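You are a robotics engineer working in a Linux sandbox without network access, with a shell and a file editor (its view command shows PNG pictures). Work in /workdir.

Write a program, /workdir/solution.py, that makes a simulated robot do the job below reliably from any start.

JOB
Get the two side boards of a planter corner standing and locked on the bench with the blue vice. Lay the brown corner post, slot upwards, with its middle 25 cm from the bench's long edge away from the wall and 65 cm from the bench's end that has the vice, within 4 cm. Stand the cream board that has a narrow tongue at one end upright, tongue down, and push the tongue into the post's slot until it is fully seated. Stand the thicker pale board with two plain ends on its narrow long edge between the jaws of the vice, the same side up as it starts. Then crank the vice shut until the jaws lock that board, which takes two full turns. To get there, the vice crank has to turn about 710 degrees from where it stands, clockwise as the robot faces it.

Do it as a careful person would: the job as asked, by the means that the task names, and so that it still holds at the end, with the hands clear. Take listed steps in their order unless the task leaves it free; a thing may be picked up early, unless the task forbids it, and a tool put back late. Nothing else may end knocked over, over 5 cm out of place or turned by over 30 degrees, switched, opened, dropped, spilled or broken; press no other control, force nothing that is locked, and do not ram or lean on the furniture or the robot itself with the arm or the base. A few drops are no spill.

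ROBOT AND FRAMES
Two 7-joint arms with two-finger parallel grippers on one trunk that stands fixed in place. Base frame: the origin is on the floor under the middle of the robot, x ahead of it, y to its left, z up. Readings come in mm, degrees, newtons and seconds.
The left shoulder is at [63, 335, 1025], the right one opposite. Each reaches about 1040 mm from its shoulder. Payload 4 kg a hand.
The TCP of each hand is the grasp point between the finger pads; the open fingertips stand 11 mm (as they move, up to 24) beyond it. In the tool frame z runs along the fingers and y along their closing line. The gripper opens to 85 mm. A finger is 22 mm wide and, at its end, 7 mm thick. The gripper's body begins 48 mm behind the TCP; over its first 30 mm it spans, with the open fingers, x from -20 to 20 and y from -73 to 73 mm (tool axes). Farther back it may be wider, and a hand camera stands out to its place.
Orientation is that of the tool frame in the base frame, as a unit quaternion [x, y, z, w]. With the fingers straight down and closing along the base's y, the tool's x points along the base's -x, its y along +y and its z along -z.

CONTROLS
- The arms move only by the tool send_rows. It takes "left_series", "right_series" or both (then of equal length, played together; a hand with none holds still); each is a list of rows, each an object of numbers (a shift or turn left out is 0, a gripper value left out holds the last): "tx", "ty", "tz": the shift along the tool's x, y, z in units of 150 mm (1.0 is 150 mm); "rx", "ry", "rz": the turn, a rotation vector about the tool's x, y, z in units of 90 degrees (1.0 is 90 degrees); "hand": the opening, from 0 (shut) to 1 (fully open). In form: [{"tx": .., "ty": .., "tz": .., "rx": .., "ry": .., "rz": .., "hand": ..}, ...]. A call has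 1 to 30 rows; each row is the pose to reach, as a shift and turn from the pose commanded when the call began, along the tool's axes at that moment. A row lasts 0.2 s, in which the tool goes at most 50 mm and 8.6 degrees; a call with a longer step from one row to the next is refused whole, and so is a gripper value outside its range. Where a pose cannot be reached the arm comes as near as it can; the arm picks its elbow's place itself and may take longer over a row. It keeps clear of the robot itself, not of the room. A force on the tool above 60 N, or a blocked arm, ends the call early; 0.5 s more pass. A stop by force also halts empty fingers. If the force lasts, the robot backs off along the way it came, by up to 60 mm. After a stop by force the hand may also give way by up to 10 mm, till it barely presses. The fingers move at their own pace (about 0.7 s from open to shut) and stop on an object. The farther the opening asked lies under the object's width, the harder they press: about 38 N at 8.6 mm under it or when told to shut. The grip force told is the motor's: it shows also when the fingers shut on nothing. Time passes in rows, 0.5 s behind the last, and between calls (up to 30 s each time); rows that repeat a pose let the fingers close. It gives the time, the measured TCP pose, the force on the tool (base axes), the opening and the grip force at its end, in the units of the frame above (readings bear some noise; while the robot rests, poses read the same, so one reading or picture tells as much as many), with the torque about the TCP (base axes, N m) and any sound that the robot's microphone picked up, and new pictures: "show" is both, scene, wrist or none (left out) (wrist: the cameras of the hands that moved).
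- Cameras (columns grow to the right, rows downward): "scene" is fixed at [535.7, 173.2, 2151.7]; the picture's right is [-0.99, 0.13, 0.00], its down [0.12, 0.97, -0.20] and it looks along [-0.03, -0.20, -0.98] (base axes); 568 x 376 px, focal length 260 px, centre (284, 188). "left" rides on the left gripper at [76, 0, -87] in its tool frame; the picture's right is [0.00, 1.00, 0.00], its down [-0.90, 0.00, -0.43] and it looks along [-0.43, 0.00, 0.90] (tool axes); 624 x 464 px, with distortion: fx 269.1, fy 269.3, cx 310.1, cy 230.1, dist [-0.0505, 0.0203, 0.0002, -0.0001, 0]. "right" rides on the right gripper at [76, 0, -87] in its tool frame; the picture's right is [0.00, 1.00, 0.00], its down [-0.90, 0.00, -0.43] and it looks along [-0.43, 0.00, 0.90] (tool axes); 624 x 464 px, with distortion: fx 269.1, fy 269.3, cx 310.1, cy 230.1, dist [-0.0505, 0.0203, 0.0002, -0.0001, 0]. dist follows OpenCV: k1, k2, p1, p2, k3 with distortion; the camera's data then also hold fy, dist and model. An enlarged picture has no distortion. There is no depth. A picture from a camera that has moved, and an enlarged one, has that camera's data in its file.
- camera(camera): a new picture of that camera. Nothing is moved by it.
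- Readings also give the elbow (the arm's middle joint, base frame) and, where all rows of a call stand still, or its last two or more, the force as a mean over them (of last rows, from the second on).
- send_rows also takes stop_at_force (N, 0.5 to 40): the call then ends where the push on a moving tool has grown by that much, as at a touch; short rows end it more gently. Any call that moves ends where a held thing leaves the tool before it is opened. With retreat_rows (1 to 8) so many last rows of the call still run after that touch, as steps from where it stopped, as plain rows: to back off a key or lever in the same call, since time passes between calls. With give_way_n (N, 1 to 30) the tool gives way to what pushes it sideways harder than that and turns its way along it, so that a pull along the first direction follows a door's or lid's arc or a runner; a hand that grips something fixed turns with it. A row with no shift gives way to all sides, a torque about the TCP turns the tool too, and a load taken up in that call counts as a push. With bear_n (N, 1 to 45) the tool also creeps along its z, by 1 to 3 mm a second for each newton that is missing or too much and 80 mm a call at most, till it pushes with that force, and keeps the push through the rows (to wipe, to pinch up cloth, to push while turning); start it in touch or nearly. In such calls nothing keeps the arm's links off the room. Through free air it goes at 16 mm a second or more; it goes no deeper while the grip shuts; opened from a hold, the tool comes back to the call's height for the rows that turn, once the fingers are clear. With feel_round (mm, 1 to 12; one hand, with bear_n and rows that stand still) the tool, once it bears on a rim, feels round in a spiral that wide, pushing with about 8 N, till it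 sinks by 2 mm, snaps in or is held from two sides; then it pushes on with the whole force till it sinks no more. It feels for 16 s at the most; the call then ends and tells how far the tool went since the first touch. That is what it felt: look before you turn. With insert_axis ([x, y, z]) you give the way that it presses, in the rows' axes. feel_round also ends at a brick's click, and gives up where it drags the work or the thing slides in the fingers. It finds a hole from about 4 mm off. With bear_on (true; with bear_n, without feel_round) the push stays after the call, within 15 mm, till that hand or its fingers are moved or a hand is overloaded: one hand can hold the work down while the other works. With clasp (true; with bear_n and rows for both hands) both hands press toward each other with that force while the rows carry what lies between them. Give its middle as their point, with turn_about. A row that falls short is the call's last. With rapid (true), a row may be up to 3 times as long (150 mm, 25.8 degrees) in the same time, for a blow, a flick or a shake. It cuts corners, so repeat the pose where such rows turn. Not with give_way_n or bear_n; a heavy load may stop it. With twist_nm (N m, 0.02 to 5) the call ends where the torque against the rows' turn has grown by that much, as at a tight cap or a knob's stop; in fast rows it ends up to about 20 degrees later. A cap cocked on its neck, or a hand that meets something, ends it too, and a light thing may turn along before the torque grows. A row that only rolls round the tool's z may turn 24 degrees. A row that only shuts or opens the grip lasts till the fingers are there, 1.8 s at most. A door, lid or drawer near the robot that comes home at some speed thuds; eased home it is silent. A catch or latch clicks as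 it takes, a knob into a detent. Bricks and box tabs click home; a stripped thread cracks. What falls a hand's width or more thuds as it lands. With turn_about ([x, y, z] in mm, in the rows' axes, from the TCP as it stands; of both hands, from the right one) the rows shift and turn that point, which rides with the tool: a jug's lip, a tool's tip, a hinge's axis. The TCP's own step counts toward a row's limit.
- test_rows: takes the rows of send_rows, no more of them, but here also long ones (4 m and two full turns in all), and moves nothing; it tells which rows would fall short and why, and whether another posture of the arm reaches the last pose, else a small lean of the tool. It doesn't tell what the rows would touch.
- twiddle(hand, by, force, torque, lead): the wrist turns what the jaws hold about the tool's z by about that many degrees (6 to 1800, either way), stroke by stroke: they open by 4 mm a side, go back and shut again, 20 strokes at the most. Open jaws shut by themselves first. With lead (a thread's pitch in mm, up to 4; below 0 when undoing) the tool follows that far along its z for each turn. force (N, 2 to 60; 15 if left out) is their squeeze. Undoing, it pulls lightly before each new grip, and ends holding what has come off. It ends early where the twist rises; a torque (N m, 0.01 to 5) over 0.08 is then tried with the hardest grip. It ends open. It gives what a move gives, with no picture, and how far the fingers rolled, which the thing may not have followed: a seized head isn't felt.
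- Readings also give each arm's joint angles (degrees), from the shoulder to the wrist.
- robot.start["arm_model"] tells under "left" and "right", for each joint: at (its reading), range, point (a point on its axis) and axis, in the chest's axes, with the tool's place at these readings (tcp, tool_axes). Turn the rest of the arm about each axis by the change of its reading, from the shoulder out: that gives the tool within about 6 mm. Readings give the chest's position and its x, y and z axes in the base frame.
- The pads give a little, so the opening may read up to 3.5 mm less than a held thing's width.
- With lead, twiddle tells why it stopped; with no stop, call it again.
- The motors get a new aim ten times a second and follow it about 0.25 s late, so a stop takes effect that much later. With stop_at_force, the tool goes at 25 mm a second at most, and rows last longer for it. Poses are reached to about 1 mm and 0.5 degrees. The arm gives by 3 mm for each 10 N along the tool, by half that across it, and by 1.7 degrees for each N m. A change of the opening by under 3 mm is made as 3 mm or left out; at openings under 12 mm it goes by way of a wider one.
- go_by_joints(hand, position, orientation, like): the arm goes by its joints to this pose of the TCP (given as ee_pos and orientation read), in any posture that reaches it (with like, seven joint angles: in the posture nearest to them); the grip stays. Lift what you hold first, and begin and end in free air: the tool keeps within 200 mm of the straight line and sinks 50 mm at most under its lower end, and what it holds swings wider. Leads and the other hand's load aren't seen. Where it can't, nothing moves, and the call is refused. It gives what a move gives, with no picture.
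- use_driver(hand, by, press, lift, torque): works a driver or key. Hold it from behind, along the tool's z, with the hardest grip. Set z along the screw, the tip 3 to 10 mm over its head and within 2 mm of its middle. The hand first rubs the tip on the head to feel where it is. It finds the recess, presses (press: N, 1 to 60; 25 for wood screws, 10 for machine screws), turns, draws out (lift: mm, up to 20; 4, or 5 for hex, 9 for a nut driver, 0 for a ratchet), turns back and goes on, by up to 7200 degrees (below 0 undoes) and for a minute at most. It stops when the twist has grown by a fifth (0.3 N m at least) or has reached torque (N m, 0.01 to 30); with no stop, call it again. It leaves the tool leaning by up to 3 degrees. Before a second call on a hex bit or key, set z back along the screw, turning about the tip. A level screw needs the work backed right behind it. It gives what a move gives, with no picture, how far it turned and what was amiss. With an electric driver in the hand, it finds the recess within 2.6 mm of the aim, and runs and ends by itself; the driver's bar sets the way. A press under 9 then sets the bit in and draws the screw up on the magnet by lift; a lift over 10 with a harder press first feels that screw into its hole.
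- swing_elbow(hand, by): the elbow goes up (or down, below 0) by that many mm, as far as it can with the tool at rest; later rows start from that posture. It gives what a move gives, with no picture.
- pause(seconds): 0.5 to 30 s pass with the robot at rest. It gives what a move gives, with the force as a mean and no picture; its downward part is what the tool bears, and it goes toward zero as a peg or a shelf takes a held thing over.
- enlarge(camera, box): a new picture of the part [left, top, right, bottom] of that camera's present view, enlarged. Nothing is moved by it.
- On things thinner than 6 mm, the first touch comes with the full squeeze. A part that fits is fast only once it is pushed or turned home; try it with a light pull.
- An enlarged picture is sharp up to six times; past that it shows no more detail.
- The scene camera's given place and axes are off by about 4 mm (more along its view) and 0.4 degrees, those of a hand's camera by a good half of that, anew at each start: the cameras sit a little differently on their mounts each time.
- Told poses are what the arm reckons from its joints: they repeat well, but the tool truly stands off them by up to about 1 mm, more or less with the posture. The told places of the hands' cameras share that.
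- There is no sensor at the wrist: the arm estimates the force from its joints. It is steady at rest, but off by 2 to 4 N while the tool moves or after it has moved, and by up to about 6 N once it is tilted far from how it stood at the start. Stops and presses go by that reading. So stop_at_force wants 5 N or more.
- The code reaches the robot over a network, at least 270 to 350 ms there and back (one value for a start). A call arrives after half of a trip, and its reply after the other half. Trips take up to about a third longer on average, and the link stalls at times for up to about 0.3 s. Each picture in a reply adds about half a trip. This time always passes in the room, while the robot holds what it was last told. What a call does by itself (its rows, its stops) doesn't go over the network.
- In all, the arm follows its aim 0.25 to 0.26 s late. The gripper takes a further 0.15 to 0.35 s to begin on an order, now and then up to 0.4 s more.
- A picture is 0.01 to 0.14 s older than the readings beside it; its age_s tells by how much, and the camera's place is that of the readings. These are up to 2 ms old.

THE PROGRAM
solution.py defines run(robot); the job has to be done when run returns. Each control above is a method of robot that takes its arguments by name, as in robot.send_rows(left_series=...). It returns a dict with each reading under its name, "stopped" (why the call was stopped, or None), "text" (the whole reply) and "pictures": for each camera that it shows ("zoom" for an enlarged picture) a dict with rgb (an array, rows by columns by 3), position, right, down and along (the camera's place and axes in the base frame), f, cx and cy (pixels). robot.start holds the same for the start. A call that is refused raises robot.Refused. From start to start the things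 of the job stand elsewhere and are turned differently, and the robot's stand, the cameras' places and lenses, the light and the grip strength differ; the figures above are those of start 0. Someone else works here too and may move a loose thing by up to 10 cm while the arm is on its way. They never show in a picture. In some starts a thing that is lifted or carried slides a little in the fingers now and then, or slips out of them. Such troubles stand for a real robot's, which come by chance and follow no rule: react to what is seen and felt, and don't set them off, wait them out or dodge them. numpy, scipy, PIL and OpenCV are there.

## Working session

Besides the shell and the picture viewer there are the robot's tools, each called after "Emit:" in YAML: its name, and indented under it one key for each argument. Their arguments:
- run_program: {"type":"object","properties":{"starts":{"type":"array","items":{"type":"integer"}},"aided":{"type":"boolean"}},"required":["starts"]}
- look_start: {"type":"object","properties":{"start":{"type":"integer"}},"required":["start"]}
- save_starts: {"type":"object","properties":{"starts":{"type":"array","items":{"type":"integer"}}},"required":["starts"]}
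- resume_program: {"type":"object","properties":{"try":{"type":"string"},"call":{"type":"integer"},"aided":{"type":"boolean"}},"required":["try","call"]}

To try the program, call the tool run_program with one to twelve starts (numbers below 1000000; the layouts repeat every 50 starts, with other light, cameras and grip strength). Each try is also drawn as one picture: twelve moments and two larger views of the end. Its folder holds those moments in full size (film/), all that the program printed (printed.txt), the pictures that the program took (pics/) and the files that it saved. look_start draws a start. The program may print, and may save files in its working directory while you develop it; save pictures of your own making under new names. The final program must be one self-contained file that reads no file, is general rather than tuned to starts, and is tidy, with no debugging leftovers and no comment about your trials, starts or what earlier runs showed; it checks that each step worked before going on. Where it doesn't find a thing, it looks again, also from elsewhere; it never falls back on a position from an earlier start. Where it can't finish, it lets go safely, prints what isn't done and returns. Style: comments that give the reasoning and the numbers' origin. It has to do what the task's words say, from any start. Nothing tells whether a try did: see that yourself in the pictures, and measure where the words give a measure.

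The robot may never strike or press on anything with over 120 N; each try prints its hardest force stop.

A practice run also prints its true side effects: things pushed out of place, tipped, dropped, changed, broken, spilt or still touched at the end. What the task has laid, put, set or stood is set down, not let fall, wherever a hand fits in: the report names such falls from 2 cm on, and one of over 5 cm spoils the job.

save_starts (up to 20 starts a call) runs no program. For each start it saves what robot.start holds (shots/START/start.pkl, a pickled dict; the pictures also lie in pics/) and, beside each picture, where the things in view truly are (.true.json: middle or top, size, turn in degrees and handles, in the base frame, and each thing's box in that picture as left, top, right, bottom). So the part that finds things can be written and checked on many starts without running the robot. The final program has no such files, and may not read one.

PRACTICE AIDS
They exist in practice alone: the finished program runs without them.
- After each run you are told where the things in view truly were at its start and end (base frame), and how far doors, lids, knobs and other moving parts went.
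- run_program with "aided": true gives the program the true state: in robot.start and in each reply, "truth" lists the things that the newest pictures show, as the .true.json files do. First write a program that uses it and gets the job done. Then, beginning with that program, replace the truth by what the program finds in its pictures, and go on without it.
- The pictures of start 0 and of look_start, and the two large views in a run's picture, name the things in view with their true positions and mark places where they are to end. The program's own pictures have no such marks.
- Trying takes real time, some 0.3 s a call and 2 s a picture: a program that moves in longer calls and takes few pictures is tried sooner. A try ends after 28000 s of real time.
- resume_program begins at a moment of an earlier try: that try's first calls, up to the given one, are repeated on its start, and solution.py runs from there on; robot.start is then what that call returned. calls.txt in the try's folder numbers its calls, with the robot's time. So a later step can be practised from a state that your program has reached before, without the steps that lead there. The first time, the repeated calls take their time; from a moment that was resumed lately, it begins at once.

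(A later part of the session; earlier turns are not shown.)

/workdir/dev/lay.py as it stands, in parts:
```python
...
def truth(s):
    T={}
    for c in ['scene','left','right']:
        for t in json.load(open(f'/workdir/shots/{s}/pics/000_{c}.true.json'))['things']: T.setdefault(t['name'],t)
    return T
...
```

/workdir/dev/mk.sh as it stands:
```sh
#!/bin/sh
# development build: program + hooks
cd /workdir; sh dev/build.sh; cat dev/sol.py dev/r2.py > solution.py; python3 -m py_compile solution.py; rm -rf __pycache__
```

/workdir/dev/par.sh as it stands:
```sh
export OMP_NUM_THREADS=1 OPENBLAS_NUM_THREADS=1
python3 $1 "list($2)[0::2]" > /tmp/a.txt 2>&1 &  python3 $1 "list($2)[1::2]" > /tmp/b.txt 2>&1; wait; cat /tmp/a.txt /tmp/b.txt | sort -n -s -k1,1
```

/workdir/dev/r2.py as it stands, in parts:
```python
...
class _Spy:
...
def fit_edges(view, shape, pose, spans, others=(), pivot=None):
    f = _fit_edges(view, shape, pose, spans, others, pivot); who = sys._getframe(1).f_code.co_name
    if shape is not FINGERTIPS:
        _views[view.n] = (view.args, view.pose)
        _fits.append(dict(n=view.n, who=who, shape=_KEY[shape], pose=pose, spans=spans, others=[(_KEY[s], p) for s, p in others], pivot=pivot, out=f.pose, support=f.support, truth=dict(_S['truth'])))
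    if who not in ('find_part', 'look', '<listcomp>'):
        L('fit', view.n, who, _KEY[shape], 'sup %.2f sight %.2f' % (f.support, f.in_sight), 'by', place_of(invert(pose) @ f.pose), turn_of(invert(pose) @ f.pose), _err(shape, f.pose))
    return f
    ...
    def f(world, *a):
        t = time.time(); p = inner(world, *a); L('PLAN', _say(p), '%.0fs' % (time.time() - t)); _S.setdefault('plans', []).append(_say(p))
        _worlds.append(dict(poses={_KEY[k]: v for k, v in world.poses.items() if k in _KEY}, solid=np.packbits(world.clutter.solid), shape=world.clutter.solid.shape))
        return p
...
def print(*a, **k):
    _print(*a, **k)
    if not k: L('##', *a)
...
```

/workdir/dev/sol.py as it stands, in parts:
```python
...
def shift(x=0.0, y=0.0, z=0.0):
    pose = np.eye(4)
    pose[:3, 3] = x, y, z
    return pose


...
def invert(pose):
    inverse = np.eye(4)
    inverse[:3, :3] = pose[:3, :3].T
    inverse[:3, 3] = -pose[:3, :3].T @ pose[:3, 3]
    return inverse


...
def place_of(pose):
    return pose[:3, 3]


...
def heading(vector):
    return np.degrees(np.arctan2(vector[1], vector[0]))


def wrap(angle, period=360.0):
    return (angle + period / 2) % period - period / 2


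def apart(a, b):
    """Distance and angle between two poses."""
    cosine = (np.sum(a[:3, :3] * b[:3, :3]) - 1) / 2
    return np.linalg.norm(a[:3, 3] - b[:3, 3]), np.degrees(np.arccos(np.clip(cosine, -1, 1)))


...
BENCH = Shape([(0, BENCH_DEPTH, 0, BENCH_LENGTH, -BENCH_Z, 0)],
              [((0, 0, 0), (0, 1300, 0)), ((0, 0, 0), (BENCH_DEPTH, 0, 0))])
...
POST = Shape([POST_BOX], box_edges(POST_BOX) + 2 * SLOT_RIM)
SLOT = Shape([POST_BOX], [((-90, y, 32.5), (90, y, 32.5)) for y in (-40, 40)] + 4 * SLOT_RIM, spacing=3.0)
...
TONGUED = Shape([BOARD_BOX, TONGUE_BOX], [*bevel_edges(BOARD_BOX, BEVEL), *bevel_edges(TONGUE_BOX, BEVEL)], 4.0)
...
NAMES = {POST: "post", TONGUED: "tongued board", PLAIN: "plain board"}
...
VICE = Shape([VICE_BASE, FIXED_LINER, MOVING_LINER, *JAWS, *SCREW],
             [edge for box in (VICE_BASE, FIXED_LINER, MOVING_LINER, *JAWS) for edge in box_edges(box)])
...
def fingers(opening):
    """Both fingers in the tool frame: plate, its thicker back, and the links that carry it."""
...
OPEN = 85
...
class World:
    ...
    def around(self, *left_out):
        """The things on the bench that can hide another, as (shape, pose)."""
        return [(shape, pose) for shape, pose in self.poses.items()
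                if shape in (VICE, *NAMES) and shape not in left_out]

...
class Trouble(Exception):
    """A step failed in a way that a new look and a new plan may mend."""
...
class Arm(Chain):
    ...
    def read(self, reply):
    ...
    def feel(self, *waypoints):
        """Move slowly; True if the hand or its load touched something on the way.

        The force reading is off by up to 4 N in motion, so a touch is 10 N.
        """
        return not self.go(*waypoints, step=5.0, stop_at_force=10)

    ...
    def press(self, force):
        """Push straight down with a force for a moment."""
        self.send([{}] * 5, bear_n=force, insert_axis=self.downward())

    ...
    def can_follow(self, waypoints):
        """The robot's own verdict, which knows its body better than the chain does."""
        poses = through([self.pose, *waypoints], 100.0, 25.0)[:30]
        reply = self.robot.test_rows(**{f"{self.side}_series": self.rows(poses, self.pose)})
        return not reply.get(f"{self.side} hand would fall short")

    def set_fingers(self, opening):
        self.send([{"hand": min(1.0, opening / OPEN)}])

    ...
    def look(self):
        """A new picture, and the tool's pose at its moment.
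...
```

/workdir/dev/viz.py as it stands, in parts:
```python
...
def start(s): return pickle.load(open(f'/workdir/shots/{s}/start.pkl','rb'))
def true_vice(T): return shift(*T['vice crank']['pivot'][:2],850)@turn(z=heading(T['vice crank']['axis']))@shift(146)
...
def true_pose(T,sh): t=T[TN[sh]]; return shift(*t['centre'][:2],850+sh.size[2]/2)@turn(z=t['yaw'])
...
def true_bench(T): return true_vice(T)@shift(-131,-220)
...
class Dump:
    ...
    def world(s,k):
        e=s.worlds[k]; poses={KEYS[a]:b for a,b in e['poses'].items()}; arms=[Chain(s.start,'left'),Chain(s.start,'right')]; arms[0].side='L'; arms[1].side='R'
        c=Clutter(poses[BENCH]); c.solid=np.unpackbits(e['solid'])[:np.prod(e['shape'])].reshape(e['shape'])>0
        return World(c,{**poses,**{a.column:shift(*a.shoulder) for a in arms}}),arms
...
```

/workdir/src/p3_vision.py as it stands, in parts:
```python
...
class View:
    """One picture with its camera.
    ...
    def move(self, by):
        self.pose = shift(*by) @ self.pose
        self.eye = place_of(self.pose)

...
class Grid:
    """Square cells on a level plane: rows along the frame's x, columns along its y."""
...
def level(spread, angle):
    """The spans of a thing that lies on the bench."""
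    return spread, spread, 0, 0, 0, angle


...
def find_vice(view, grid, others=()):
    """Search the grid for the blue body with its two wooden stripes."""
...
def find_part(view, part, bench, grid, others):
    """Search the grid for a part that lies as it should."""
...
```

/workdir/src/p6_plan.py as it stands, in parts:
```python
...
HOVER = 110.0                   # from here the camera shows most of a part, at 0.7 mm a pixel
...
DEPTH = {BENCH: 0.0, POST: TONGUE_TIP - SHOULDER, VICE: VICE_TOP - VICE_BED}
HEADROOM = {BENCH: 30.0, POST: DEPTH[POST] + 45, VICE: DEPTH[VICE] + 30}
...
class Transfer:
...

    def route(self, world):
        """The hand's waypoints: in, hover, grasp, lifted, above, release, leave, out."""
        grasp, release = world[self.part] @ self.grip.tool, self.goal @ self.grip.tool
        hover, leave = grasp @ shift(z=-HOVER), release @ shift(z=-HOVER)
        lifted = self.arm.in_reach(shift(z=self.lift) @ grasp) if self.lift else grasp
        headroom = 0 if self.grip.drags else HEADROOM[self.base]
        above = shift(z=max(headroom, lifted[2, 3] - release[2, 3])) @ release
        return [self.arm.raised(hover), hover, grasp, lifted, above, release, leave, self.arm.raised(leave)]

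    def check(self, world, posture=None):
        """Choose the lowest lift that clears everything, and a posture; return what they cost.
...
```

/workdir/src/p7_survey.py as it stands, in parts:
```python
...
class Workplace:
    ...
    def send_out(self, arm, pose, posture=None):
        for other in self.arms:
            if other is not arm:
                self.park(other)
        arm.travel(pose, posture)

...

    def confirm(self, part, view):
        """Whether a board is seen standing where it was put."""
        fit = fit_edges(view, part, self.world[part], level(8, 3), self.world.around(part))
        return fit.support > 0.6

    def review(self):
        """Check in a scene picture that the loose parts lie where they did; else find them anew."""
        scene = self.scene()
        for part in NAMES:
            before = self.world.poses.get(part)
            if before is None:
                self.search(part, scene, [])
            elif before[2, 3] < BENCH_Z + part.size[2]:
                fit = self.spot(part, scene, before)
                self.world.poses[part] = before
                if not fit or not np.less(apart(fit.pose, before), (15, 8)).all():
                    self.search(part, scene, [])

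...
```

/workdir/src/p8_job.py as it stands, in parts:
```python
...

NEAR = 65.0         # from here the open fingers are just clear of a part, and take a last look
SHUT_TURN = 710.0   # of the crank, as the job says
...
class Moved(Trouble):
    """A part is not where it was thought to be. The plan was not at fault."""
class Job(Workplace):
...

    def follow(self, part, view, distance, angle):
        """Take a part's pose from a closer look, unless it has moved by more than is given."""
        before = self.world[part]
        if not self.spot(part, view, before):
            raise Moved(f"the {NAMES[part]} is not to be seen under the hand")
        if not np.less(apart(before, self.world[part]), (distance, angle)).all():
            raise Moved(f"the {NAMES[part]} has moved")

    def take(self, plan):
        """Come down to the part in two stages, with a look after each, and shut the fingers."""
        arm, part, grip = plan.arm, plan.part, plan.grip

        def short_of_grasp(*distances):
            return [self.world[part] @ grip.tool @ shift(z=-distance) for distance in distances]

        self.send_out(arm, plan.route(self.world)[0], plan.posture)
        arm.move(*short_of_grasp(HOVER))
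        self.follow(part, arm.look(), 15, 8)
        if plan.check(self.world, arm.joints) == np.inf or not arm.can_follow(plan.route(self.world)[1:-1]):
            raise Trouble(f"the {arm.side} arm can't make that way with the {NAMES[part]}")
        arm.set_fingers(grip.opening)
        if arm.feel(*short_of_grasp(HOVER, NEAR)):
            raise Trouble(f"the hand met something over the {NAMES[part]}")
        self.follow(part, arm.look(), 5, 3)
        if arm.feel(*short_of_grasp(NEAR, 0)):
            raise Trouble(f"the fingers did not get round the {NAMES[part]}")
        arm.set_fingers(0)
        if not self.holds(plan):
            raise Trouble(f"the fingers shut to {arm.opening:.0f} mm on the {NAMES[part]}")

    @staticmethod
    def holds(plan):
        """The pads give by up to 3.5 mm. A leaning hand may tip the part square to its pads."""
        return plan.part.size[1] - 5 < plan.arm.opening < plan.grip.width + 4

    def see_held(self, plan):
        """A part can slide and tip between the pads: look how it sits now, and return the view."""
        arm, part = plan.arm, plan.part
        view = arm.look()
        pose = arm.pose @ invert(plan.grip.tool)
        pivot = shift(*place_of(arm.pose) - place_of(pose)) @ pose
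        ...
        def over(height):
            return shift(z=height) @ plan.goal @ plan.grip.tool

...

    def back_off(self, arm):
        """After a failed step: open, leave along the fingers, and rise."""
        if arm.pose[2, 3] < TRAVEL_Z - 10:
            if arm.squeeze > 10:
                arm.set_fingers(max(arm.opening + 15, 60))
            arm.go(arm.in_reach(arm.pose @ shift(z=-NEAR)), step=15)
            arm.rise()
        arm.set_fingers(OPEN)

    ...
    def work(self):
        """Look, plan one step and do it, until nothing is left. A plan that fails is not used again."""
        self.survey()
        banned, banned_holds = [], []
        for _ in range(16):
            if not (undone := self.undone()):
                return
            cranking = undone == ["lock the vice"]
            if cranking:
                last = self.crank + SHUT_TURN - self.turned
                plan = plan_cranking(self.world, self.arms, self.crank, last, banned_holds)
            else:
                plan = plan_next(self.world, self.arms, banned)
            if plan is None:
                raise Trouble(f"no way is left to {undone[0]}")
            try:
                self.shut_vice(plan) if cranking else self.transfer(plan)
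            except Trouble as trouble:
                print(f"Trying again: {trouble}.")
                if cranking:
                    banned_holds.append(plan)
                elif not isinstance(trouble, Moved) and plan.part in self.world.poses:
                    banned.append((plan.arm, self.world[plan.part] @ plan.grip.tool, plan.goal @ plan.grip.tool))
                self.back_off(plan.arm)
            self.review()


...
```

```bash
cd /workdir; python3 - <<'EOF'
s=open('src/p8_job.py').read()
i=s.index('    def follow('); j=s.index('    def back_off(')
s=s[:i]+'''    def follow(self, part, view, distance, angle):
        """Take a part's pose from a closer look. If it is not within the spans, it counts as lost."""
        pose = self.world.poses.pop(part)
        fit = fit_edges(view, part, pose, level(distance, angle), self.world.around())
        if fit.support < 0.55 or fit.ends < 0.45:
            raise Moved(f"the {NAMES[part]} is not where it was")
        self.world.poses[part] = fit.pose

    def take(self, plan):
        """Come down to the part in two stages, with a look after each, and shut the fingers."""
        arm, part, grip = plan.arm, plan.part, plan.grip

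        def short_of_grasp(*distances):
            return [self.world[part] @ grip.tool @ shift(z=-distance) for distance in distances]

        self.send_out(arm, plan.route(self.world)[0], plan.posture)
        arm.move(*short_of_grasp(HOVER))
        self.follow(part, arm.look(), 12, 5)
        if plan.check(self.world, arm.joints) == np.inf or not arm.can_follow(plan.route(self.world)[1:-1]):
            raise Trouble(f"the {arm.side} arm can't make that way with the {NAMES[part]}")
        arm.set_fingers(grip.opening)
        if arm.feel(*short_of_grasp(HOVER, NEAR)):
            raise Trouble(f"the hand met something over the {NAMES[part]}")
        self.follow(part, arm.look(), 4, 2)
        if arm.feel(*short_of_grasp(NEAR, 0)):
            raise Trouble(f"the fingers did not get round the {NAMES[part]}")
        arm.set_fingers(0)
        if not self.holds(plan):
            raise Trouble(f"the fingers shut to {arm.opening:.0f} mm on the {NAMES[part]}")
        if plan.base is not BENCH:
            # While the part still lies level on the bench, one look tells the hold exactly.
            fit = fit_edges(arm.look(), part, self.world[part], level(5, 2), self.world.around(part))
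            plan.grip = replace(grip, tool=invert(fit.pose) @ arm.pose)
            self.world.poses[part] = fit.pose

    @staticmethod
    def holds(plan):
        """The pads give by up to 3.5 mm. A leaning hand may tip the part square to its pads."""
        return plan.part.size[1] - 5 < plan.arm.opening < plan.grip.width + 4

    def see_held(self, plan):
        """A part can slide and tip between the pads: look how it sits now, and return the view."""
        arm, part = plan.arm, plan.part
        view = arm.look()
        pose = arm.pose @ invert(plan.grip.tool)
        pivot = shift(*place_of(arm.pose) - place_of(pose)) @ pose
        fit = fit_edges(view, part, pose, (15, 0, 15, 0, 12, 0), self.world.around(part), pivot)
        if not self.holds(plan) or fit.support < 0.5:
            raise Trouble(f"the {NAMES[part]} does not sit in the hand as it should")
        plan.grip = replace(plan.grip, tool=invert(fit.pose) @ arm.pose)
        return view

    def see_base(self, plan, view):
        """Measure the slot or the vice in the same picture as the part that is to go in."""
        base, before = plan.base, self.world[plan.base]
        others = [*self.world.around(plan.part, base), (plan.part, plan.arm.pose @ invert(plan.grip.tool))]
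        fit = fit_edges(view, SLOT if base is POST else VICE, before, level(8, 3), others)
        if fit.support < 0.6:
            raise Moved(f"the place for the {NAMES[plan.part]} is not to be seen under it")
        self.world.poses[base] = fit.pose
        plan.goal = fit.pose @ invert(before) @ plan.goal

    @staticmethod
    def lay_down(plan):
        """Let the part down on the bench. One that has tipped in the fingers levels itself there."""
        arm = plan.arm
        arm.move(plan.over(HEADROOM[BENCH]))
        if not arm.feel(plan.over(-15)) or plan.height() > 22:
            raise Trouble(f"the {NAMES[plan.part]} does not come to lie on the bench")

    def fit_in(self, plan):
        """Line a board up just over the slot or the vice, and let it down until it bears there."""
        arm = plan.arm
        rim = DEPTH[plan.base] + 8
        self.see_held(plan)
        arm.move(plan.over(plan.height()), plan.over(HEADROOM[plan.base]))
        for attempt in range(3):
            for _ in range(3):
                arm.feel(plan.over(rim))
                self.see_base(plan, self.see_held(plan))
                if apart(arm.pose, plan.over(plan.height()))[0] < 1.5:
                    break
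            arm.feel(plan.over(rim - 3), plan.over(-6))
            if plan.base is POST and plan.height() < DEPTH[POST] - 4:
                arm.press(25)
            self.see_held(plan)
            if abs(plan.height()) < 3:
                return
            arm.move(shift(z=rim - plan.height()) @ arm.pose, step=8)
        raise Trouble(f"the {NAMES[plan.part]} does not go down into its place")

    def let_go(self, plan):
        """Open the fingers no wider than there is room for, and draw them off."""
        arm = plan.arm
        self.world.poses[plan.part] = plan.goal
        arm.set_fingers(plan.part.size[1] + 6 if plan.base is VICE else plan.grip.opening)
        arm.move(arm.pose @ shift(z=-HOVER), step=15)
        arm.set_fingers(OPEN)

    def transfer(self, plan):
        arm, part = plan.arm, plan.part
        self.take(plan)
        lifted, above = plan.route(self.world)[3:5]
        if plan.grip.drags:
            arm.move(above, step=15)
        else:
            try:
                arm.move(lifted, step=15)
                arm.move(above)
                self.lay_down(plan) if plan.base is BENCH else self.fit_in(plan)
            except Trouble:
                if self.holds(plan):
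                    self.put_back(plan)
                raise
        self.let_go(plan)
        self.follow(part, arm.look(), *((25, 10) if plan.grip.drags else (12, 5)))

    def put_back(self, plan):
        """Carry the part back the way it came, and set it down."""
        home = replace(plan, goal=self.world[plan.part], base=BENCH)
        lifted, above = plan.route(self.world)[3:5]
        nearer_goal = apart(plan.arm.pose, above)[0] < apart(plan.arm.pose, lifted)[0]
        plan.arm.move(*([above, lifted] if nearer_goal else [lifted]))
        self.lay_down(home)
        self.let_go(home)

'''+s[j:]
open('src/p8_job.py','w').write(s)
def sub(path, a, b, n=1):
    s=open(path).read(); assert a in s, (path,a); open(path,'w').write(s.replace(a,b,n))
sub('src/p6_plan.py','''    def route(self, world):''','''    def over(self, height):
        """The tool's pose with the part that high over its goal."""
        return shift(z=height) @ self.goal @ self.grip.tool

    def height(self):
        return self.arm.pose[2, 3] - self.over(0)[2, 3]

    def route(self, world):''')
s=open('src/p7_survey.py').read()
i=s.index('    def confirm('); j=s.index('    def review(')
s=s[:i]+s[j:]
s=s.replace("(15, 8)).all()","(20, 8)).all()")
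open('src/p7_survey.py','w').write(s)
sub('dev/r2.py',"'sup %.2f sight %.2f' % (f.support, f.in_sight), 'by'","'sup %.2f ends %.2f' % (f.support, f.ends), 'by'")
sub('src/p8_job.py','for _ in range(16):','for _ in range(ROUNDS):')
sub('src/p8_job.py','NEAR = 65.0 ','ROUNDS = 6\nNEAR = 65.0 ')
EOF
sh dev/mk.sh; cd dev; sh par.sh t5.py 'range(0,40,3)' | tail -15 | cut -c1-200
```

```text
Traceback (most recent call last):
  File "/workdir/dev/t5.py", line 6, in <module>
    d=start(s); T=truth(s); v=View(d['pictures']['scene']); f=find_vice(v); B=true_bench(T)
                                                              ~~~~~~~~~^^^
TypeError: find_vice() missing 1 required positional argument: 'grid'
Traceback (most recent call last):
  File "/workdir/dev/t5.py", line 6, in <module>
    d=start(s); T=truth(s); v=View(d['pictures']['scene']); f=find_vice(v); B=true_bench(T)
                                                              ~~~~~~~~~^^^
TypeError: find_vice() missing 1 required positional argument: 'grid'
```

```bash
cd /workdir/dev; cat > t5.py <<'EOF'
from viz import *
for s in eval(sys.argv[1]):
    d=start(s); T=truth(s); v=View(d['pictures']['scene']); B=true_bench(T); V=true_vice(T); t0=time.time()
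    f=find_vice(v,Grid(shift(z=850),0,1000,-900,900,7.0)); out='%2d vice %s'%(s,'%.0f/%.1f s%.2f'%(*apart(f.pose,V),f.support) if f else 'NONE')
    for sh in NAMES:
        f=find_part(v,sh,B,Grid(B,-150,800,0,1700,6.0),[(VICE,V)]); p=true_pose(T,sh)
        out+=' | %s'%('%.0f/%.1f s%.2f e%.2f'%(apart(f.pose,p)[0],wrap(heading(f.pose[:,0])-heading(p[:,0]),360 if sh is TONGUED else 180),f.support,f.ends) if f else 'NONE')
    print(out,'%.1fs'%(time.time()-t0))
EOF
sh par.sh t5.py 'range(40)' | cut -c1-150
```

```text
 0 vice 7/0.6 s0.89 | 12/-0.7 s0.93 e0.90 | 18/-1.7 s0.96 e0.91 | 12/-0.3 s0.97 e0.94 1.6s
 1 vice 5/0.0 s0.92 | 5/-0.2 s0.90 e0.78 | 5/1.2 s0.92 e0.90 | 3/0.0 s0.84 e0.78 2.6s
 2 vice 5/0.7 s0.94 | 3/-0.1 s0.94 e0.91 | 3/-0.5 s0.97 e0.94 | 4/-0.2 s0.86 e0.70 1.3s
 3 vice 6/0.3 s0.86 | 4/-0.1 s0.95 e0.89 | 2/0.9 s0.94 e0.93 | 5/0.5 s0.97 e0.94 2.4s
 4 vice 6/0.4 s0.80 | 2/0.2 s0.84 e0.87 | 6/1.0 s0.94 e0.90 | 2/0.4 s0.91 e0.95 1.4s
 5 vice 7/0.2 s0.94 | 6/0.5 s0.89 e0.84 | 4/-0.3 s0.79 e0.83 | 5/-0.4 s0.88 e0.73 2.6s
 6 vice 11/0.6 s0.86 | 11/-0.2 s0.85 e0.71 | 12/0.2 s0.89 e0.86 | 13/-0.1 s0.92 e0.86 1.7s
 7 vice 7/0.3 s0.91 | 4/0.6 s0.80 e0.83 | 1/0.2 s0.87 e0.72 | 4/0.6 s0.85 e0.72 1.4s
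 8 vice 12/0.0 s0.87 | 6/1.1 s0.92 e0.83 | 5/0.8 s0.77 e0.87 | 9/0.6 s0.80 e0.90 1.3s
 9 vice 5/0.5 s0.84 | 3/-0.2 s0.91 e0.85 | 1/-0.4 s0.94 e0.87 | 3/0.2 s0.98 e0.95 1.3s
10 vice 8/0.3 s0.94 | 7/-0.2 s0.93 e0.93 | 6/0.1 s0.94 e0.87 | 6/0.1 s0.88 e0.91 1.3s
11 vice 8/0.0 s0.94 | 5/0.3 s0.90 e0.80 | 8/0.3 s0.86 e0.72 | 8/0.4 s0.67 e0.63 1.2s
12 vice 5/0.0 s0.89 | 3/-0.2 s0.90 e0.82 | 3/-0.2 s0.88 e0.79 | 3/0.5 s0.87 e0.89 1.2s
13 vice 8/0.1 s0.60 | NONE | 13/-0.2 s0.91 e0.81 | 10/0.2 s0.79 e0.55 1.6s
14 vice 12/0.6 s0.92 | 10/0.1 s0.94 e0.91 | 8/-0.0 s0.92 e0.84 | 10/-0.6 s0.91 e0.79 1.1s
15 vice 11/0.4 s0.94 | 10/-1.5 s0.92 e0.92 | 10/-0.6 s0.92 e0.83 | 11/0.2 s0.93 e0.86 1.7s
16 vice 5/0.1 s0.91 | 4/-0.2 s0.95 e0.91 | 3/-0.7 s0.94 e0.94 | 3/-0.4 s0.97 e0.96 1.4s
17 vice 7/0.1 s0.92 | 6/0.1 s0.91 e0.90 | 7/1.1 s0.90 e0.79 | 8/0.9 s0.87 e0.69 2.0s
18 vice 1/0.3 s0.86 | 3/0.1 s0.92 e0.89 | 6/0.1 s0.84 e0.85 | 4/0.1 s0.77 e0.86 1.4s
19 vice 4/0.3 s0.94 | 4/-0.2 s0.85 e0.83 | 5/-0.2 s0.96 e0.91 | 6/0.6 s0.80 e0.61 1.6s
20 vice 11/0.5 s0.89 | 8/0.1 s0.67 e0.76 | 6/0.2 s0.87 e0.74 | 8/0.3 s0.89 e0.85 1.4s
21 vice 10/0.5 s0.89 | 8/0.6 s0.82 e0.86 | 9/-0.2 s0.95 e0.90 | 8/-0.2 s0.84 e0.94 1.3s
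22 vice 12/0.7 s0.96 | 13/0.4 s0.88 e0.92 | 15/-0.1 s0.88 e0.76 | 11/-0.8 s0.83 e0.71 1.2s
23 vice 7/0.1 s0.78 | 5/0.2 s0.87 e0.84 | 5/0.2 s0.89 e0.78 | 11/-1.1 s0.88 e0.75 1.4s
24 vice 11/0.6 s0.87 | 12/-0.4 s0.92 e0.82 | 13/-0.2 s0.95 e0.90 | 12/1.0 s0.89 e0.95 1.2s
25 vice 1/0.1 s0.90 | 2/0.3 s0.96 e0.91 | 4/-0.3 s0.86 e0.93 | 3/0.5 s0.86 e0.96 1.6s
26 vice 10/0.1 s0.95 | 8/0.2 s0.88 e0.73 | 5/-0.1 s0.99 e0.97 | 5/-0.7 s0.81 e0.62 1.3s
27 vice 9/0.7 s0.93 | 5/-0.6 s0.86 e0.74 | 5/-0.6 s0.96 e0.92 | 7/-0.5 s0.83 e0.65 1.3s
28 vice 12/0.1 s0.91 | 9/-0.2 s0.95 e0.89 | 7/-1.0 s0.96 e0.94 | 9/-0.8 s0.96 e0.94 1.4s
29 vice 12/0.6 s0.95 | 9/-0.5 s0.97 e0.92 | 9/0.1 s0.93 e0.85 | 7/-0.5 s0.91 e0.91 1.3s
30 vice 2/0.6 s0.88 | 2/-0.4 s0.92 e0.85 | 3/-0.7 s0.95 e0.90 | 5/0.1 s0.93 e0.88 1.3s
31 vice 7/0.0 s0.93 | 8/0.5 s0.93 e0.93 | 8/-0.1 s0.93 e0.96 | 9/0.6 s0.92 e0.85 1.4s
32 vice 8/0.3 s0.88 | 7/-0.4 s0.93 e0.87 | 5/0.5 s0.92 e0.82 | 3/0.1 s0.96 e0.93 1.2s
33 vice 13/0.3 s0.91 | 13/0.0 s0.83 e0.82 | 13/0.8 s0.90 e0.82 | 12/0.0 s0.88 e0.91 1.6s
34 vice 6/0.2 s0.80 | 4/0.5 s0.91 e0.87 | 3/0.4 s0.87 e0.74 | 5/0.6 s0.87 e0.76 1.3s
35 vice 5/0.2 s0.86 | 4/-0.2 s0.94 e0.93 | 6/0.2 s0.96 e0.92 | 4/0.2 s0.86 e0.89 1.2s
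36 vice 7/0.7 s0.89 | 7/-0.1 s0.84 e0.88 | 8/0.1 s0.94 e0.90 | 6/-0.5 s0.66 e0.60 1.1s
37 vice 8/0.2 s0.93 | 5/-0.4 s0.86 e0.76 | 6/-0.6 s0.88 e0.76 | 7/-0.8 s0.82 e0.85 1.2s
38 vice 12/0.2 s0.95 | 11/-0.1 s0.95 e0.91 | 11/-0.0 s0.94 e0.86 | 11/0.2 s0.98 e0.97 1.7s
39 vice 12/0.0 s0.76 | 11/0.0 s0.89 e0.82 | 13/-0.6 s0.81 e0.90 | 11/0.4 s0.84 e0.61 1.3s
```

Emit:
run_program:
  starts: [0,1]
  aided: true

```text
start 0: the program ran to its end; ended at 338 s after 145 calls; force stops 0; side effects: none; picture: runs/015_start0/film.png
truly, at the start (base frame, mm): mortised post middle [518.0, 122.0, 882.0], turned -98.0 degrees; joinery bench top top [830.0, 500.0, 850.0], turned -90.0 degrees; tenoned rail middle [686.0, 471.0, 865.0], turned 115.0 degrees; mortise top [518.0, 122.0, 875.0], turned -98.0 degrees; door rail middle [768.0, -23.0, 885.0], turned -133.0 degrees; vice jaws top [586.0, -280.0, 900.0], turned -90.0 degrees; vice crank middle [399.0, -280.0, 974.0], turned to 0.0 degrees (shut 0.0, open 1800.0); vice jaw middle [536.0, -280.0, 930.0], slid to 0.0 (shut 0.0, open 50.0)
truly, at the end (base frame, mm): mortised post middle [707.0, 149.0, 882.0], turned -136.0 degrees; joinery bench top top [830.0, 500.0, 850.0], turned -90.0 degrees; tenoned rail middle [708.0, 150.0, 976.0], turned -176.0 degrees; door rail middle [596.0, -270.0, 935.0], turned -90.0 degrees; vice crank middle [399.0, -276.0, 974.0], turned to 714.6 degrees (shut 0.0, open 1800.0)
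truly, parts that move: vice crank turns from 0 (shut) to 1800 (open) degrees: 0 at the start, 0 to 714.7 on the way, 714.6 at the end; vice jaw slides from 0 (shut) to 50 (open) mm: 0 at the start, 0 to 19.9 on the way, 19.9 at the end; wax warmer switch turns from 0 (shut) to 90 (open) degrees: 0 at the start, 0 to 0 on the way, 0 at the end; radio volume knob turns from 0 (shut) to 270 (open) degrees: 0 at the start, 0 to 0 on the way, 0 at the end; radio tuning knob turns from 0 (shut) to 270 (open) degrees: 0 at the start, 0 to 0 on the way, 0 at the end
Trying again: the left arm fell short by 17 mm.
The job is done.
pobL4.6 t15 x0 h30 | tobL0.5 t0 x0 h30 | toSL1.5 t35 x-15 h30 | plVR1.8 t30 x-5 h135 | crank left 0.6 [0.42, -0.31, -0.85] sim 338 s, 145 calls, 31 pics

start 1: the program ran to its end; ended at 251 s after 101 calls; force stops 0; side effects: none; picture: runs/015_start1/film.png
truly, at the start (base frame, mm): mortised post middle [395.0, 494.0, 882.0], turned 164.0 degrees; joinery bench top top [198.0, 976.0, 850.0], turned -45.0 degrees; tenoned rail middle [101.0, 598.0, 865.0], turned -53.0 degrees; mortise top [395.0, 494.0, 875.0], turned 164.0 degrees; door rail middle [515.0, 857.0, 885.0], turned -64.0 degrees; vice jaws top [577.0, 252.0, 900.0], turned -45.0 degrees; vice crank middle [445.0, 120.0, 974.0], turned to 0.0 degrees (shut 0.0, open 1800.0); vice jaw middle [542.0, 216.0, 930.0], slid to 0.0 (shut 0.0, open 50.0)
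truly, at the end (base frame, mm): mortised post middle [357.0, 642.0, 882.0], turned -165.0 degrees; joinery bench top top [198.0, 976.0, 850.0], turned -45.0 degrees; tenoned rail middle [357.0, 642.0, 976.0], turned -98.0 degrees; mortise top [357.0, 642.0, 875.0], turned -165.0 degrees; door rail middle [558.0, 722.0, 885.0], turned -84.0 degrees; vice jaws top [577.0, 252.0, 900.0], turned -45.0 degrees; vice crank middle [445.0, 120.0, 974.0], turned to 0.0 degrees (shut 0.0, open 1800.0); wax warmer plug middle [331.0, 911.0, 980.0], turned -45.0 degrees
truly, parts that move: vice crank turns from 0 (shut) to 1800 (open) degrees: 0 at the start, 0 to 0 on the way, 0 at the end; vice jaw slides from 0 (shut) to 50 (open) mm: 0 at the start, 0 to 0 on the way, 0 at the end; radio volume knob turns from 0 (shut) to 270 (open) degrees: 0 at the start, 0 to 0 on the way, 0 at the end; radio tuning knob turns from 0 (shut) to 270 (open) degrees: 0 at the start, 0 to 0 on the way, 0 at the end; wax warmer switch turns from 0 (shut) to 90 (open) degrees: 0 at the start, 0 to 0 on the way, 0 at the end
Trying again: the tongued board is not where it was.
Trying again: the left arm fell short by 23 mm.
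Giving up: the left arm fell short by 23 mm.
Not done: seat the tongued board, stand the plain board in the vice, lock the vice.
plbL3.0 t15 x-103 drag h0 | pobL1.7 t0 x0 h30 | toSL1.3 t35 x-15 h95 | pobL4.2 t0 x0 h30 sim 251 s, 101 calls, 23 pics
```

```bash
cd /workdir; cat > dev/lg.sh <<'EOF'
#!/bin/sh
# lg.sh run [from-call to-call] : short log, or full log between calls
d=$(ls -d /workdir/runs/$1* | tail -1)
if [ -z "$2" ]; then grep -v "^.\{6,11\}   [lr] " $d/log.txt | grep -v "find_vice\| survey \| spot " | cut -c1-165
else awk -v a=$2 -v b=$3 '{c=substr($2,2)+0; if(c>=a&&c<=b) print}' $d/log.txt | sed "s/the force on the tool changed by as much as was asked; the commanded pose now lies on the row's line, as far along as the tool got/TOUCH/; s/{'stop_at_force': 10}/feel/" | cut -c1-200; fi
EOF
sh dev/lg.sh 015_start0 38 145 | grep -v " spot "
```

```text
  117 c38 fit 10 follow tongued sup 0.81 ends 0.84 by [-0.6 -1.4  0. ] [ 0.   0.  -0.1] err [ 0.2 -0.2  0. ] yaw -0.1 tilt 0/0.0
  120 c40   l 1  {'hand': 0.8705882352941177} [685.2 470.8 985.5] F [-0.2 -0.6 -0.2] w 74.4 0.0 
  123 c41   l 10 feel  [686.1 470.5 940.6] F [-0.1 -0.9 -0.7] w 74.4 0.0 
  123 c42 fit 11 follow tongued sup 0.83 ends 0.86 by [0.  0.1 0. ] [0. 0. 0.] err [ 0.  -0.2  0. ] yaw -0.0 tilt 0/0.0
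  127 c43   l 14 feel  [685.8 471.7 875.7] F [-0.1 -0.8  0.9] w 74.4 0.1 
  129 c44   l 1  {'hand': 0.0} [685.7 471.7 876. ] F [ 0.1 -0.7  0.9] w 55.9 37.1 
  130 c45   l 2   [686.2 471.3 906.7] F [ 0.2 -0.7 -1.8] w 55.9 37.4 
  131 c46   l 2   [639.1 470.5 904.8] F [-0.9 -0.6 -1.6] w 55.9 37.9 
  132 c47   l 1   [640.6 471.2 907.2] F [-0.7  0.3 -1.2] w 55.9 37.6 
  135 c48   l 10 feel  [639.7 470.6 876.2] F [0.3 0.  1.5] w 55.9 37.0 stopped in row 9 (left hand): TOUCH
  137 c49   l 1  {'hand': 0.8705882352941177} [638.8 470.6 876.3] F [-0.1  0.   0.6] w 74.1 0.1 
  139 c50   l 8   [639.9 470.6 986.2] F [ 0.2 -0.8 -0.9] w 74.1 0.0 
  140 c51   l 1  {'hand': 1.0} [639.9 470.6 986. ] F [ 0.1 -1.4 -0.5] w 85.3 0.0 
  140 c52 fit 12 follow tongued sup 0.83 ends 0.85 by [-1.1  0.8  0. ] [ 0.   0.  -0.1] err [ 0.4 -0.6  0. ] yaw -0.2 tilt 0/0.0
  144 c53   l 8   [ 622.9  466.1 1219.5] F [ 2.1  1.2 -1.6] w 85.3 0.1 
  150 c55 PLAN toSL1.5 t35 x-15 h30 0s
  160 c57   l 9   [672.8 397.3 969.3] F [-0.4  0.   1.1] w 85.3 0.0 
  160 c58 fit 14 follow tongued sup 0.77 ends 0.78 by [-0.5  0.2  0. ] [0.  0.  0.1] err [ 0.4 -1.1  0. ] yaw -0.0 tilt 0/0.0
  162 c60   l 1  {'hand': 0.8705882352941177} [672.9 397.3 969.7] F [-0.5  0.   1.4] w 74.1 0.1 
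  165 c61   l 10 feel  [661.9 421.4 932. ] F [-0.6 -0.2 -0.2] w 74.1 0.0 
  165 c62 fit 15 follow tongued sup 0.80 ends 0.74 by [ 0.3 -0.2  0. ] [ 0.   0.  -0.1] err [ 0.5 -0.8  0. ] yaw -0.1 tilt 0/0.0
  169 c63   l 14 feel  [645.7 455.4 878.7] F [-1.2 -2.   0.9] w 74.1 0.0 
  171 c64   l 1  {'hand': 0.0} [645.6 455.4 879. ] F [-1.3 -1.9  1. ] w 55.9 37.8 
  171 c65 fit 16 take tongued sup 0.87 ends 0.77 by [0.4 0.3 0. ] [0.  0.  0.1] err [1.  0.4 0. ] yaw -0.1 tilt 0/0.0
  173 c66   l 2   [645.2 456.  909.3] F [-0.3 -0.6  0. ] w 55.9 37.1 
  177 c67   l 14   [ 700.   158.9 1074.6] F [ 2.7  1.8 -1.8] w 55.9 37.5 
  177 c68 fit 17 see_held tongued sup 0.80 ends 0.80 by [ 0.1  0.  -1.4] [ 0.  -0.6  0. ] err [ 1.8 -0.2  1.3] yaw 27.5 tilt 90/89.4
  179 c69   l 2   [ 696.2  159.7 1073.7] F [ 2.9  2.1 -2.4] w 55.9 37.7 
  181 c70   l 8 feel  [ 697.2  159.9 1036.7] F [ 1.6  1.5 -1.1] w 55.9 37.1 
  181 c71 fit 18 see_held tongued sup 0.81 ends 0.81 by [ 0.1  0.  -0.2] [-0.  -0.3  0. ] err [ 2.2 -0.5  1.4] yaw 22.4 tilt 91/89.8
  181 c71 fit 18 see_base slot sup 0.98 ends 0.92 by [ 1.1 -1.1  0. ] [ 0.   0.  -0.2] err [ 2.1 -0.8  0.5] yaw 0.1 tilt 0/0.0
  185 c72   l 11 feel  [697.9 160.4 991.7] F [-0.6  1.7  6.8] w 55.9 37.2 
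  187 c73   l 5 {'bear_n': 25}  [698.5 160.  990.4] F [-3.3  3.1 22.3] w 55.9 37.4 
  187 c74 fit 19 see_held tongued sup 0.87 ends 0.00 by [0.5 0.  1.1] [-0.  -2.1  0. ] err [ 0.6  0.4 -1. ] yaw 11.2 tilt 90/89.4
  190 c75   l 1  {'hand': 0.8705882352941177} [698.6 160.  990.4] F [ 0.1  1.9 -1.8] w 74.4 0.0 
  192 c76   l 8   [ 634.3  225.6 1033.1] F [ 2.2  1.7 -1.1] w 74.4 0.1 
  192 c76 ## Trying again: the left arm fell short by 17 mm.
  194 c77   l 5   [ 596.8  264.5 1070.1] F [ 1.5  1.9 -1. ] w 74.4 0.1 
  196 c78   l 6   [ 597.3  263.5 1219.5] F [-0.7  1.6  1.4] w 74.4 0.0 
  198 c79   l 1  {'hand': 1.0} [ 597.2  263.5 1219.4] F [-0.3  1.7  1.3] w 85.3 0.0 
  206 c81 PLAN plVR1.8 t30 x-5 h135 0s
  219 c84   r 9   [ 730.6  -68.5 1024.1] F [-1.4  0.  -2.5] w 85.3 0.1 
  219 c85 fit 21 follow plain sup 0.78 ends 0.76 by [-5.4  1.4  0. ] [0.  0.  0.3] err [-2.2 -2.9  0. ] yaw 0.6 tilt 0/0.0
  222 c87   r 1  {'hand': 0.7411764705882353} [ 730.2  -68.3 1024.5] F [-0.4  1.1 -2.4] w 63.2 0.1 
  224 c88   r 11 feel  [739.9 -54.4 986.2] F [-2.4 -0.5 -0.3] w 63.2 0.1 
  224 c89 fit 22 follow plain sup 0.79 ends 0.77 by [-0.4 -0.1  0. ] [ 0.  0. -0.] err [-2.4 -3.2  0. ] yaw 0.6 tilt 0/0.0
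  229 c90   r 14 feel  [762. -30. 930.] F [-0.6  0.4  0.3] w 63.2 0.0 
  231 c91   r 1  {'hand': 0.0} [761.5 -29.9 930.4] F [0.  1.4 0.2] w 45.2 37.4 
  231 c92 fit 23 take plain sup 0.72 ends 0.87 by [-2.2 -0.   0. ] [0.  0.  0.1] err [-3.9 -4.9  0. ] yaw 0.7 tilt 0/0.0
  234 c93   r 9   [ 761.   -29.6 1064.5] F [-1.2 -0.7 -4.9] w 44.7 37.5 
  237 c94   r 11   [ 587.3 -284.1 1066.9] F [-2.   0.5 -5. ] w 44.7 37.9 
  237 c95 fit 24 see_held plain sup 0.55 ends 0.64 by [-2.6 -0.  -7.5] [-0.   0.1 -0. ] err [ 0.7 -8.  -0.2] yaw 0.4 tilt 1/0.4
  239 c96   r 2   [ 586.3 -279.3 1074.9] F [-1.8 -0.4 -4.7] w 44.7 37.1 
  241 c97   r 5 feel  [ 586.4 -281.  1051.1] F [-0.2  0.  -3.9] w 44.7 37.1 
  241 c98 fit 25 see_held plain sup 0.59 ends 0.57 by [-1.5 -0.   0.1] [-0.  -0.1 -0. ] err [ 1.1 -9.6 -0.4] yaw -0.1 tilt 0/0.3
  241 c98 fit 25 see_base vice sup 0.74 ends 0.77 by [-1.9 -0.9  0. ] [0. 0. 0.] 
  242 c99   r 1 feel  [ 584.6 -279.2 1053.4] F [-2.3  0.3 -3.5] w 44.7 37.1 
  242 c100 fit 26 see_held plain sup 0.59 ends 0.60 by [-0.4 -0.  -0.1] [-0.  -0.1 -0. ] err [  1.3 -10.   -0.5] yaw -0.1 tilt 1/0.3
  242 c100 fit 26 see_base vice sup 0.76 ends 0.80 by [ 0.2 -0.1  0. ] [ 0.  0. -0.] 
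  247 c101   r 15 feel  [ 585.2 -278.9  987.5] F [-0.3  0.5 -2.5] w 44.7 37.3 stopped in row 15 (right hand): TOUCH
  247 c102 fit 27 see_held plain sup 0.68 ends 0.67 by [ 0.8 -0.   0.2] [0. 0. 0.] err [ 1.4 -9.4 -0.1] yaw 0.4 tilt 0/0.4
  249 c103   r 1  {'hand': np.float64(0.6)} [ 585.3 -278.7  987.7] F [-0.7  0.6  0.8] w 51.5 0.1 
  252 c104   r 8   [ 584.7 -334.5 1082.6] F [-2.  -0.8  0. ] w 51.5 0.1 
  253 c105   r 1  {'hand': 1.0} [ 584.7 -334.  1082.6] F [-2.1 -0.4  0.3] w 85.3 0.1 
  253 c106 fit 28 follow plain sup 0.71 ends 0.72 by [ 9.2 -0.3  0. ] [0.  0.  0.6] err [ 0.6 -1.3  0. ] yaw 0.7 tilt 0/0.0
  257 c108   r 6   [ 585.6 -334.3 1219.6] F [ 0.7 -0.5 -0.6] w 85.3 0.0 
  262 c110 PLAN crank left 0.6 [0.42, -0.31, -0.85] 1s
  276 c113   l 5   [ 312.4 -240.9 1104.2] F [ 0.2  1.  -0.4] w 85.3 0.3 
  278 c116   l 2   [ 331.9 -257.1 1064.8] F [1.9 1.8 1.1] w 85.3 0.1 
  281 c117   l 13 feel  [ 359.2 -277.7 1009.1] F [ 0.   0.9 -1.8] w 85.3 0.1 
  283 c118   l 1  {'hand': 0.0} [ 359.5 -279.4 1010.4] F [ 1.3 -2.8 -1. ] w 23.7 38.1 
  286 c119   l 12   [ 359.5 -365.4  931.2] F [ 3.4 -1.3  5.1] w 23.1 37.0 
  290 c120   l 12   [ 357.4 -282.3  836.1] F [ 3.4 -7.5 -0.6] w 23.1 38.0 
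  293 c121   l 12   [ 356.9 -196.3  918.7] F [ 1.  -6.  -3.1] w 23.1 37.2 
  296 c122   l 12   [ 357.8 -273.3 1011.4] F [-4.5 12.4  2.2] w 23.1 37.8 
  299 c123   l 12   [ 358.2 -365.   931.9] F [-1.7  1.6  4. ] w 23.1 37.8 
  302 c124   l 12   [ 357.1 -283.4  837.5] F [ 1.9 -7.2  0.4] w 23.1 37.4 
  306 c125   l 12   [ 356.6 -195.4  920.1] F [ 0.8 -3.  -3.6] w 23.1 37.8 
  308 c126   l 9   [ 357.6 -245.3 1009.4] F [-5.4 11.5  6.1] w 23.7 37.6 
  309 c127   l 1   [ 357.6 -249.5 1010.1] F [-5.5 11.6  3.7] w 23.7 37.8 
  310 c128   l 1   [ 357.9 -254.5 1011.2] F [-4.8 10.7  3.2] w 23.7 37.4 
  311 c129   l 1   [ 357.8 -257.7 1011.5] F [-5.2 12.   2.8] w 23.7 38.1 
  312 c130   l 1   [ 357.7 -262.1 1011.9] F [-5.3 12.3  2.6] w 23.7 37.7 
  314 c131   l 1   [ 357.8 -265.  1012.1] F [-5.9 14.9  3.5] w 23.1 37.9 
  314 c132   l 1   [ 357.8 -267.4 1012.4] F [-7.1 19.5  3.5] w 23.1 37.4 
  316 c133   l 1   [ 357.8 -268.9 1012.3] F [-8.3 25.6  4.4] w 23.1 37.6 
  317 c134   l 1   [ 357.8 -270.1 1012.4] F [-8.5 28.6  6.4] w 23.1 37.7 
  318 c135   l 1   [ 357.9 -270.6 1012.4] F [-8.9 29.8  7.6] w 23.1 38.3 
  319 c136   l 1   [ 357.9 -270.9 1012.4] F [-8.5 31.4  9.4] w 23.1 37.5 
  320 c137   l 1   [ 357.9 -271.2 1012.3] F [-8.7 31.8 12.2] w 23.7 38.1 
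  321 c138   l 1   [ 357.9 -271.4 1012.2] F [-8.  33.2 16.1] w 23.7 37.5 
  322 c139   l 2   [ 358.  -271.2 1011.9] F [-4.8 19.4  4.5] w 23.1 37.3 
  324 c140   l 1  {'hand': 1.0} [ 358.3 -271.3 1011.5] F [1.9 2.2 0.5] w 85.3 0.1 
  326 c141   l 6   [ 313.  -245.3 1104.2] F [0.5 1.2 0.3] w 85.3 0.0 
  328 c142   l 5   [ 294.  -201.3 1219.7] F [ 1.8  1.2 -1.5] w 85.3 0.1 
  338 c145 ## The job is done.
```

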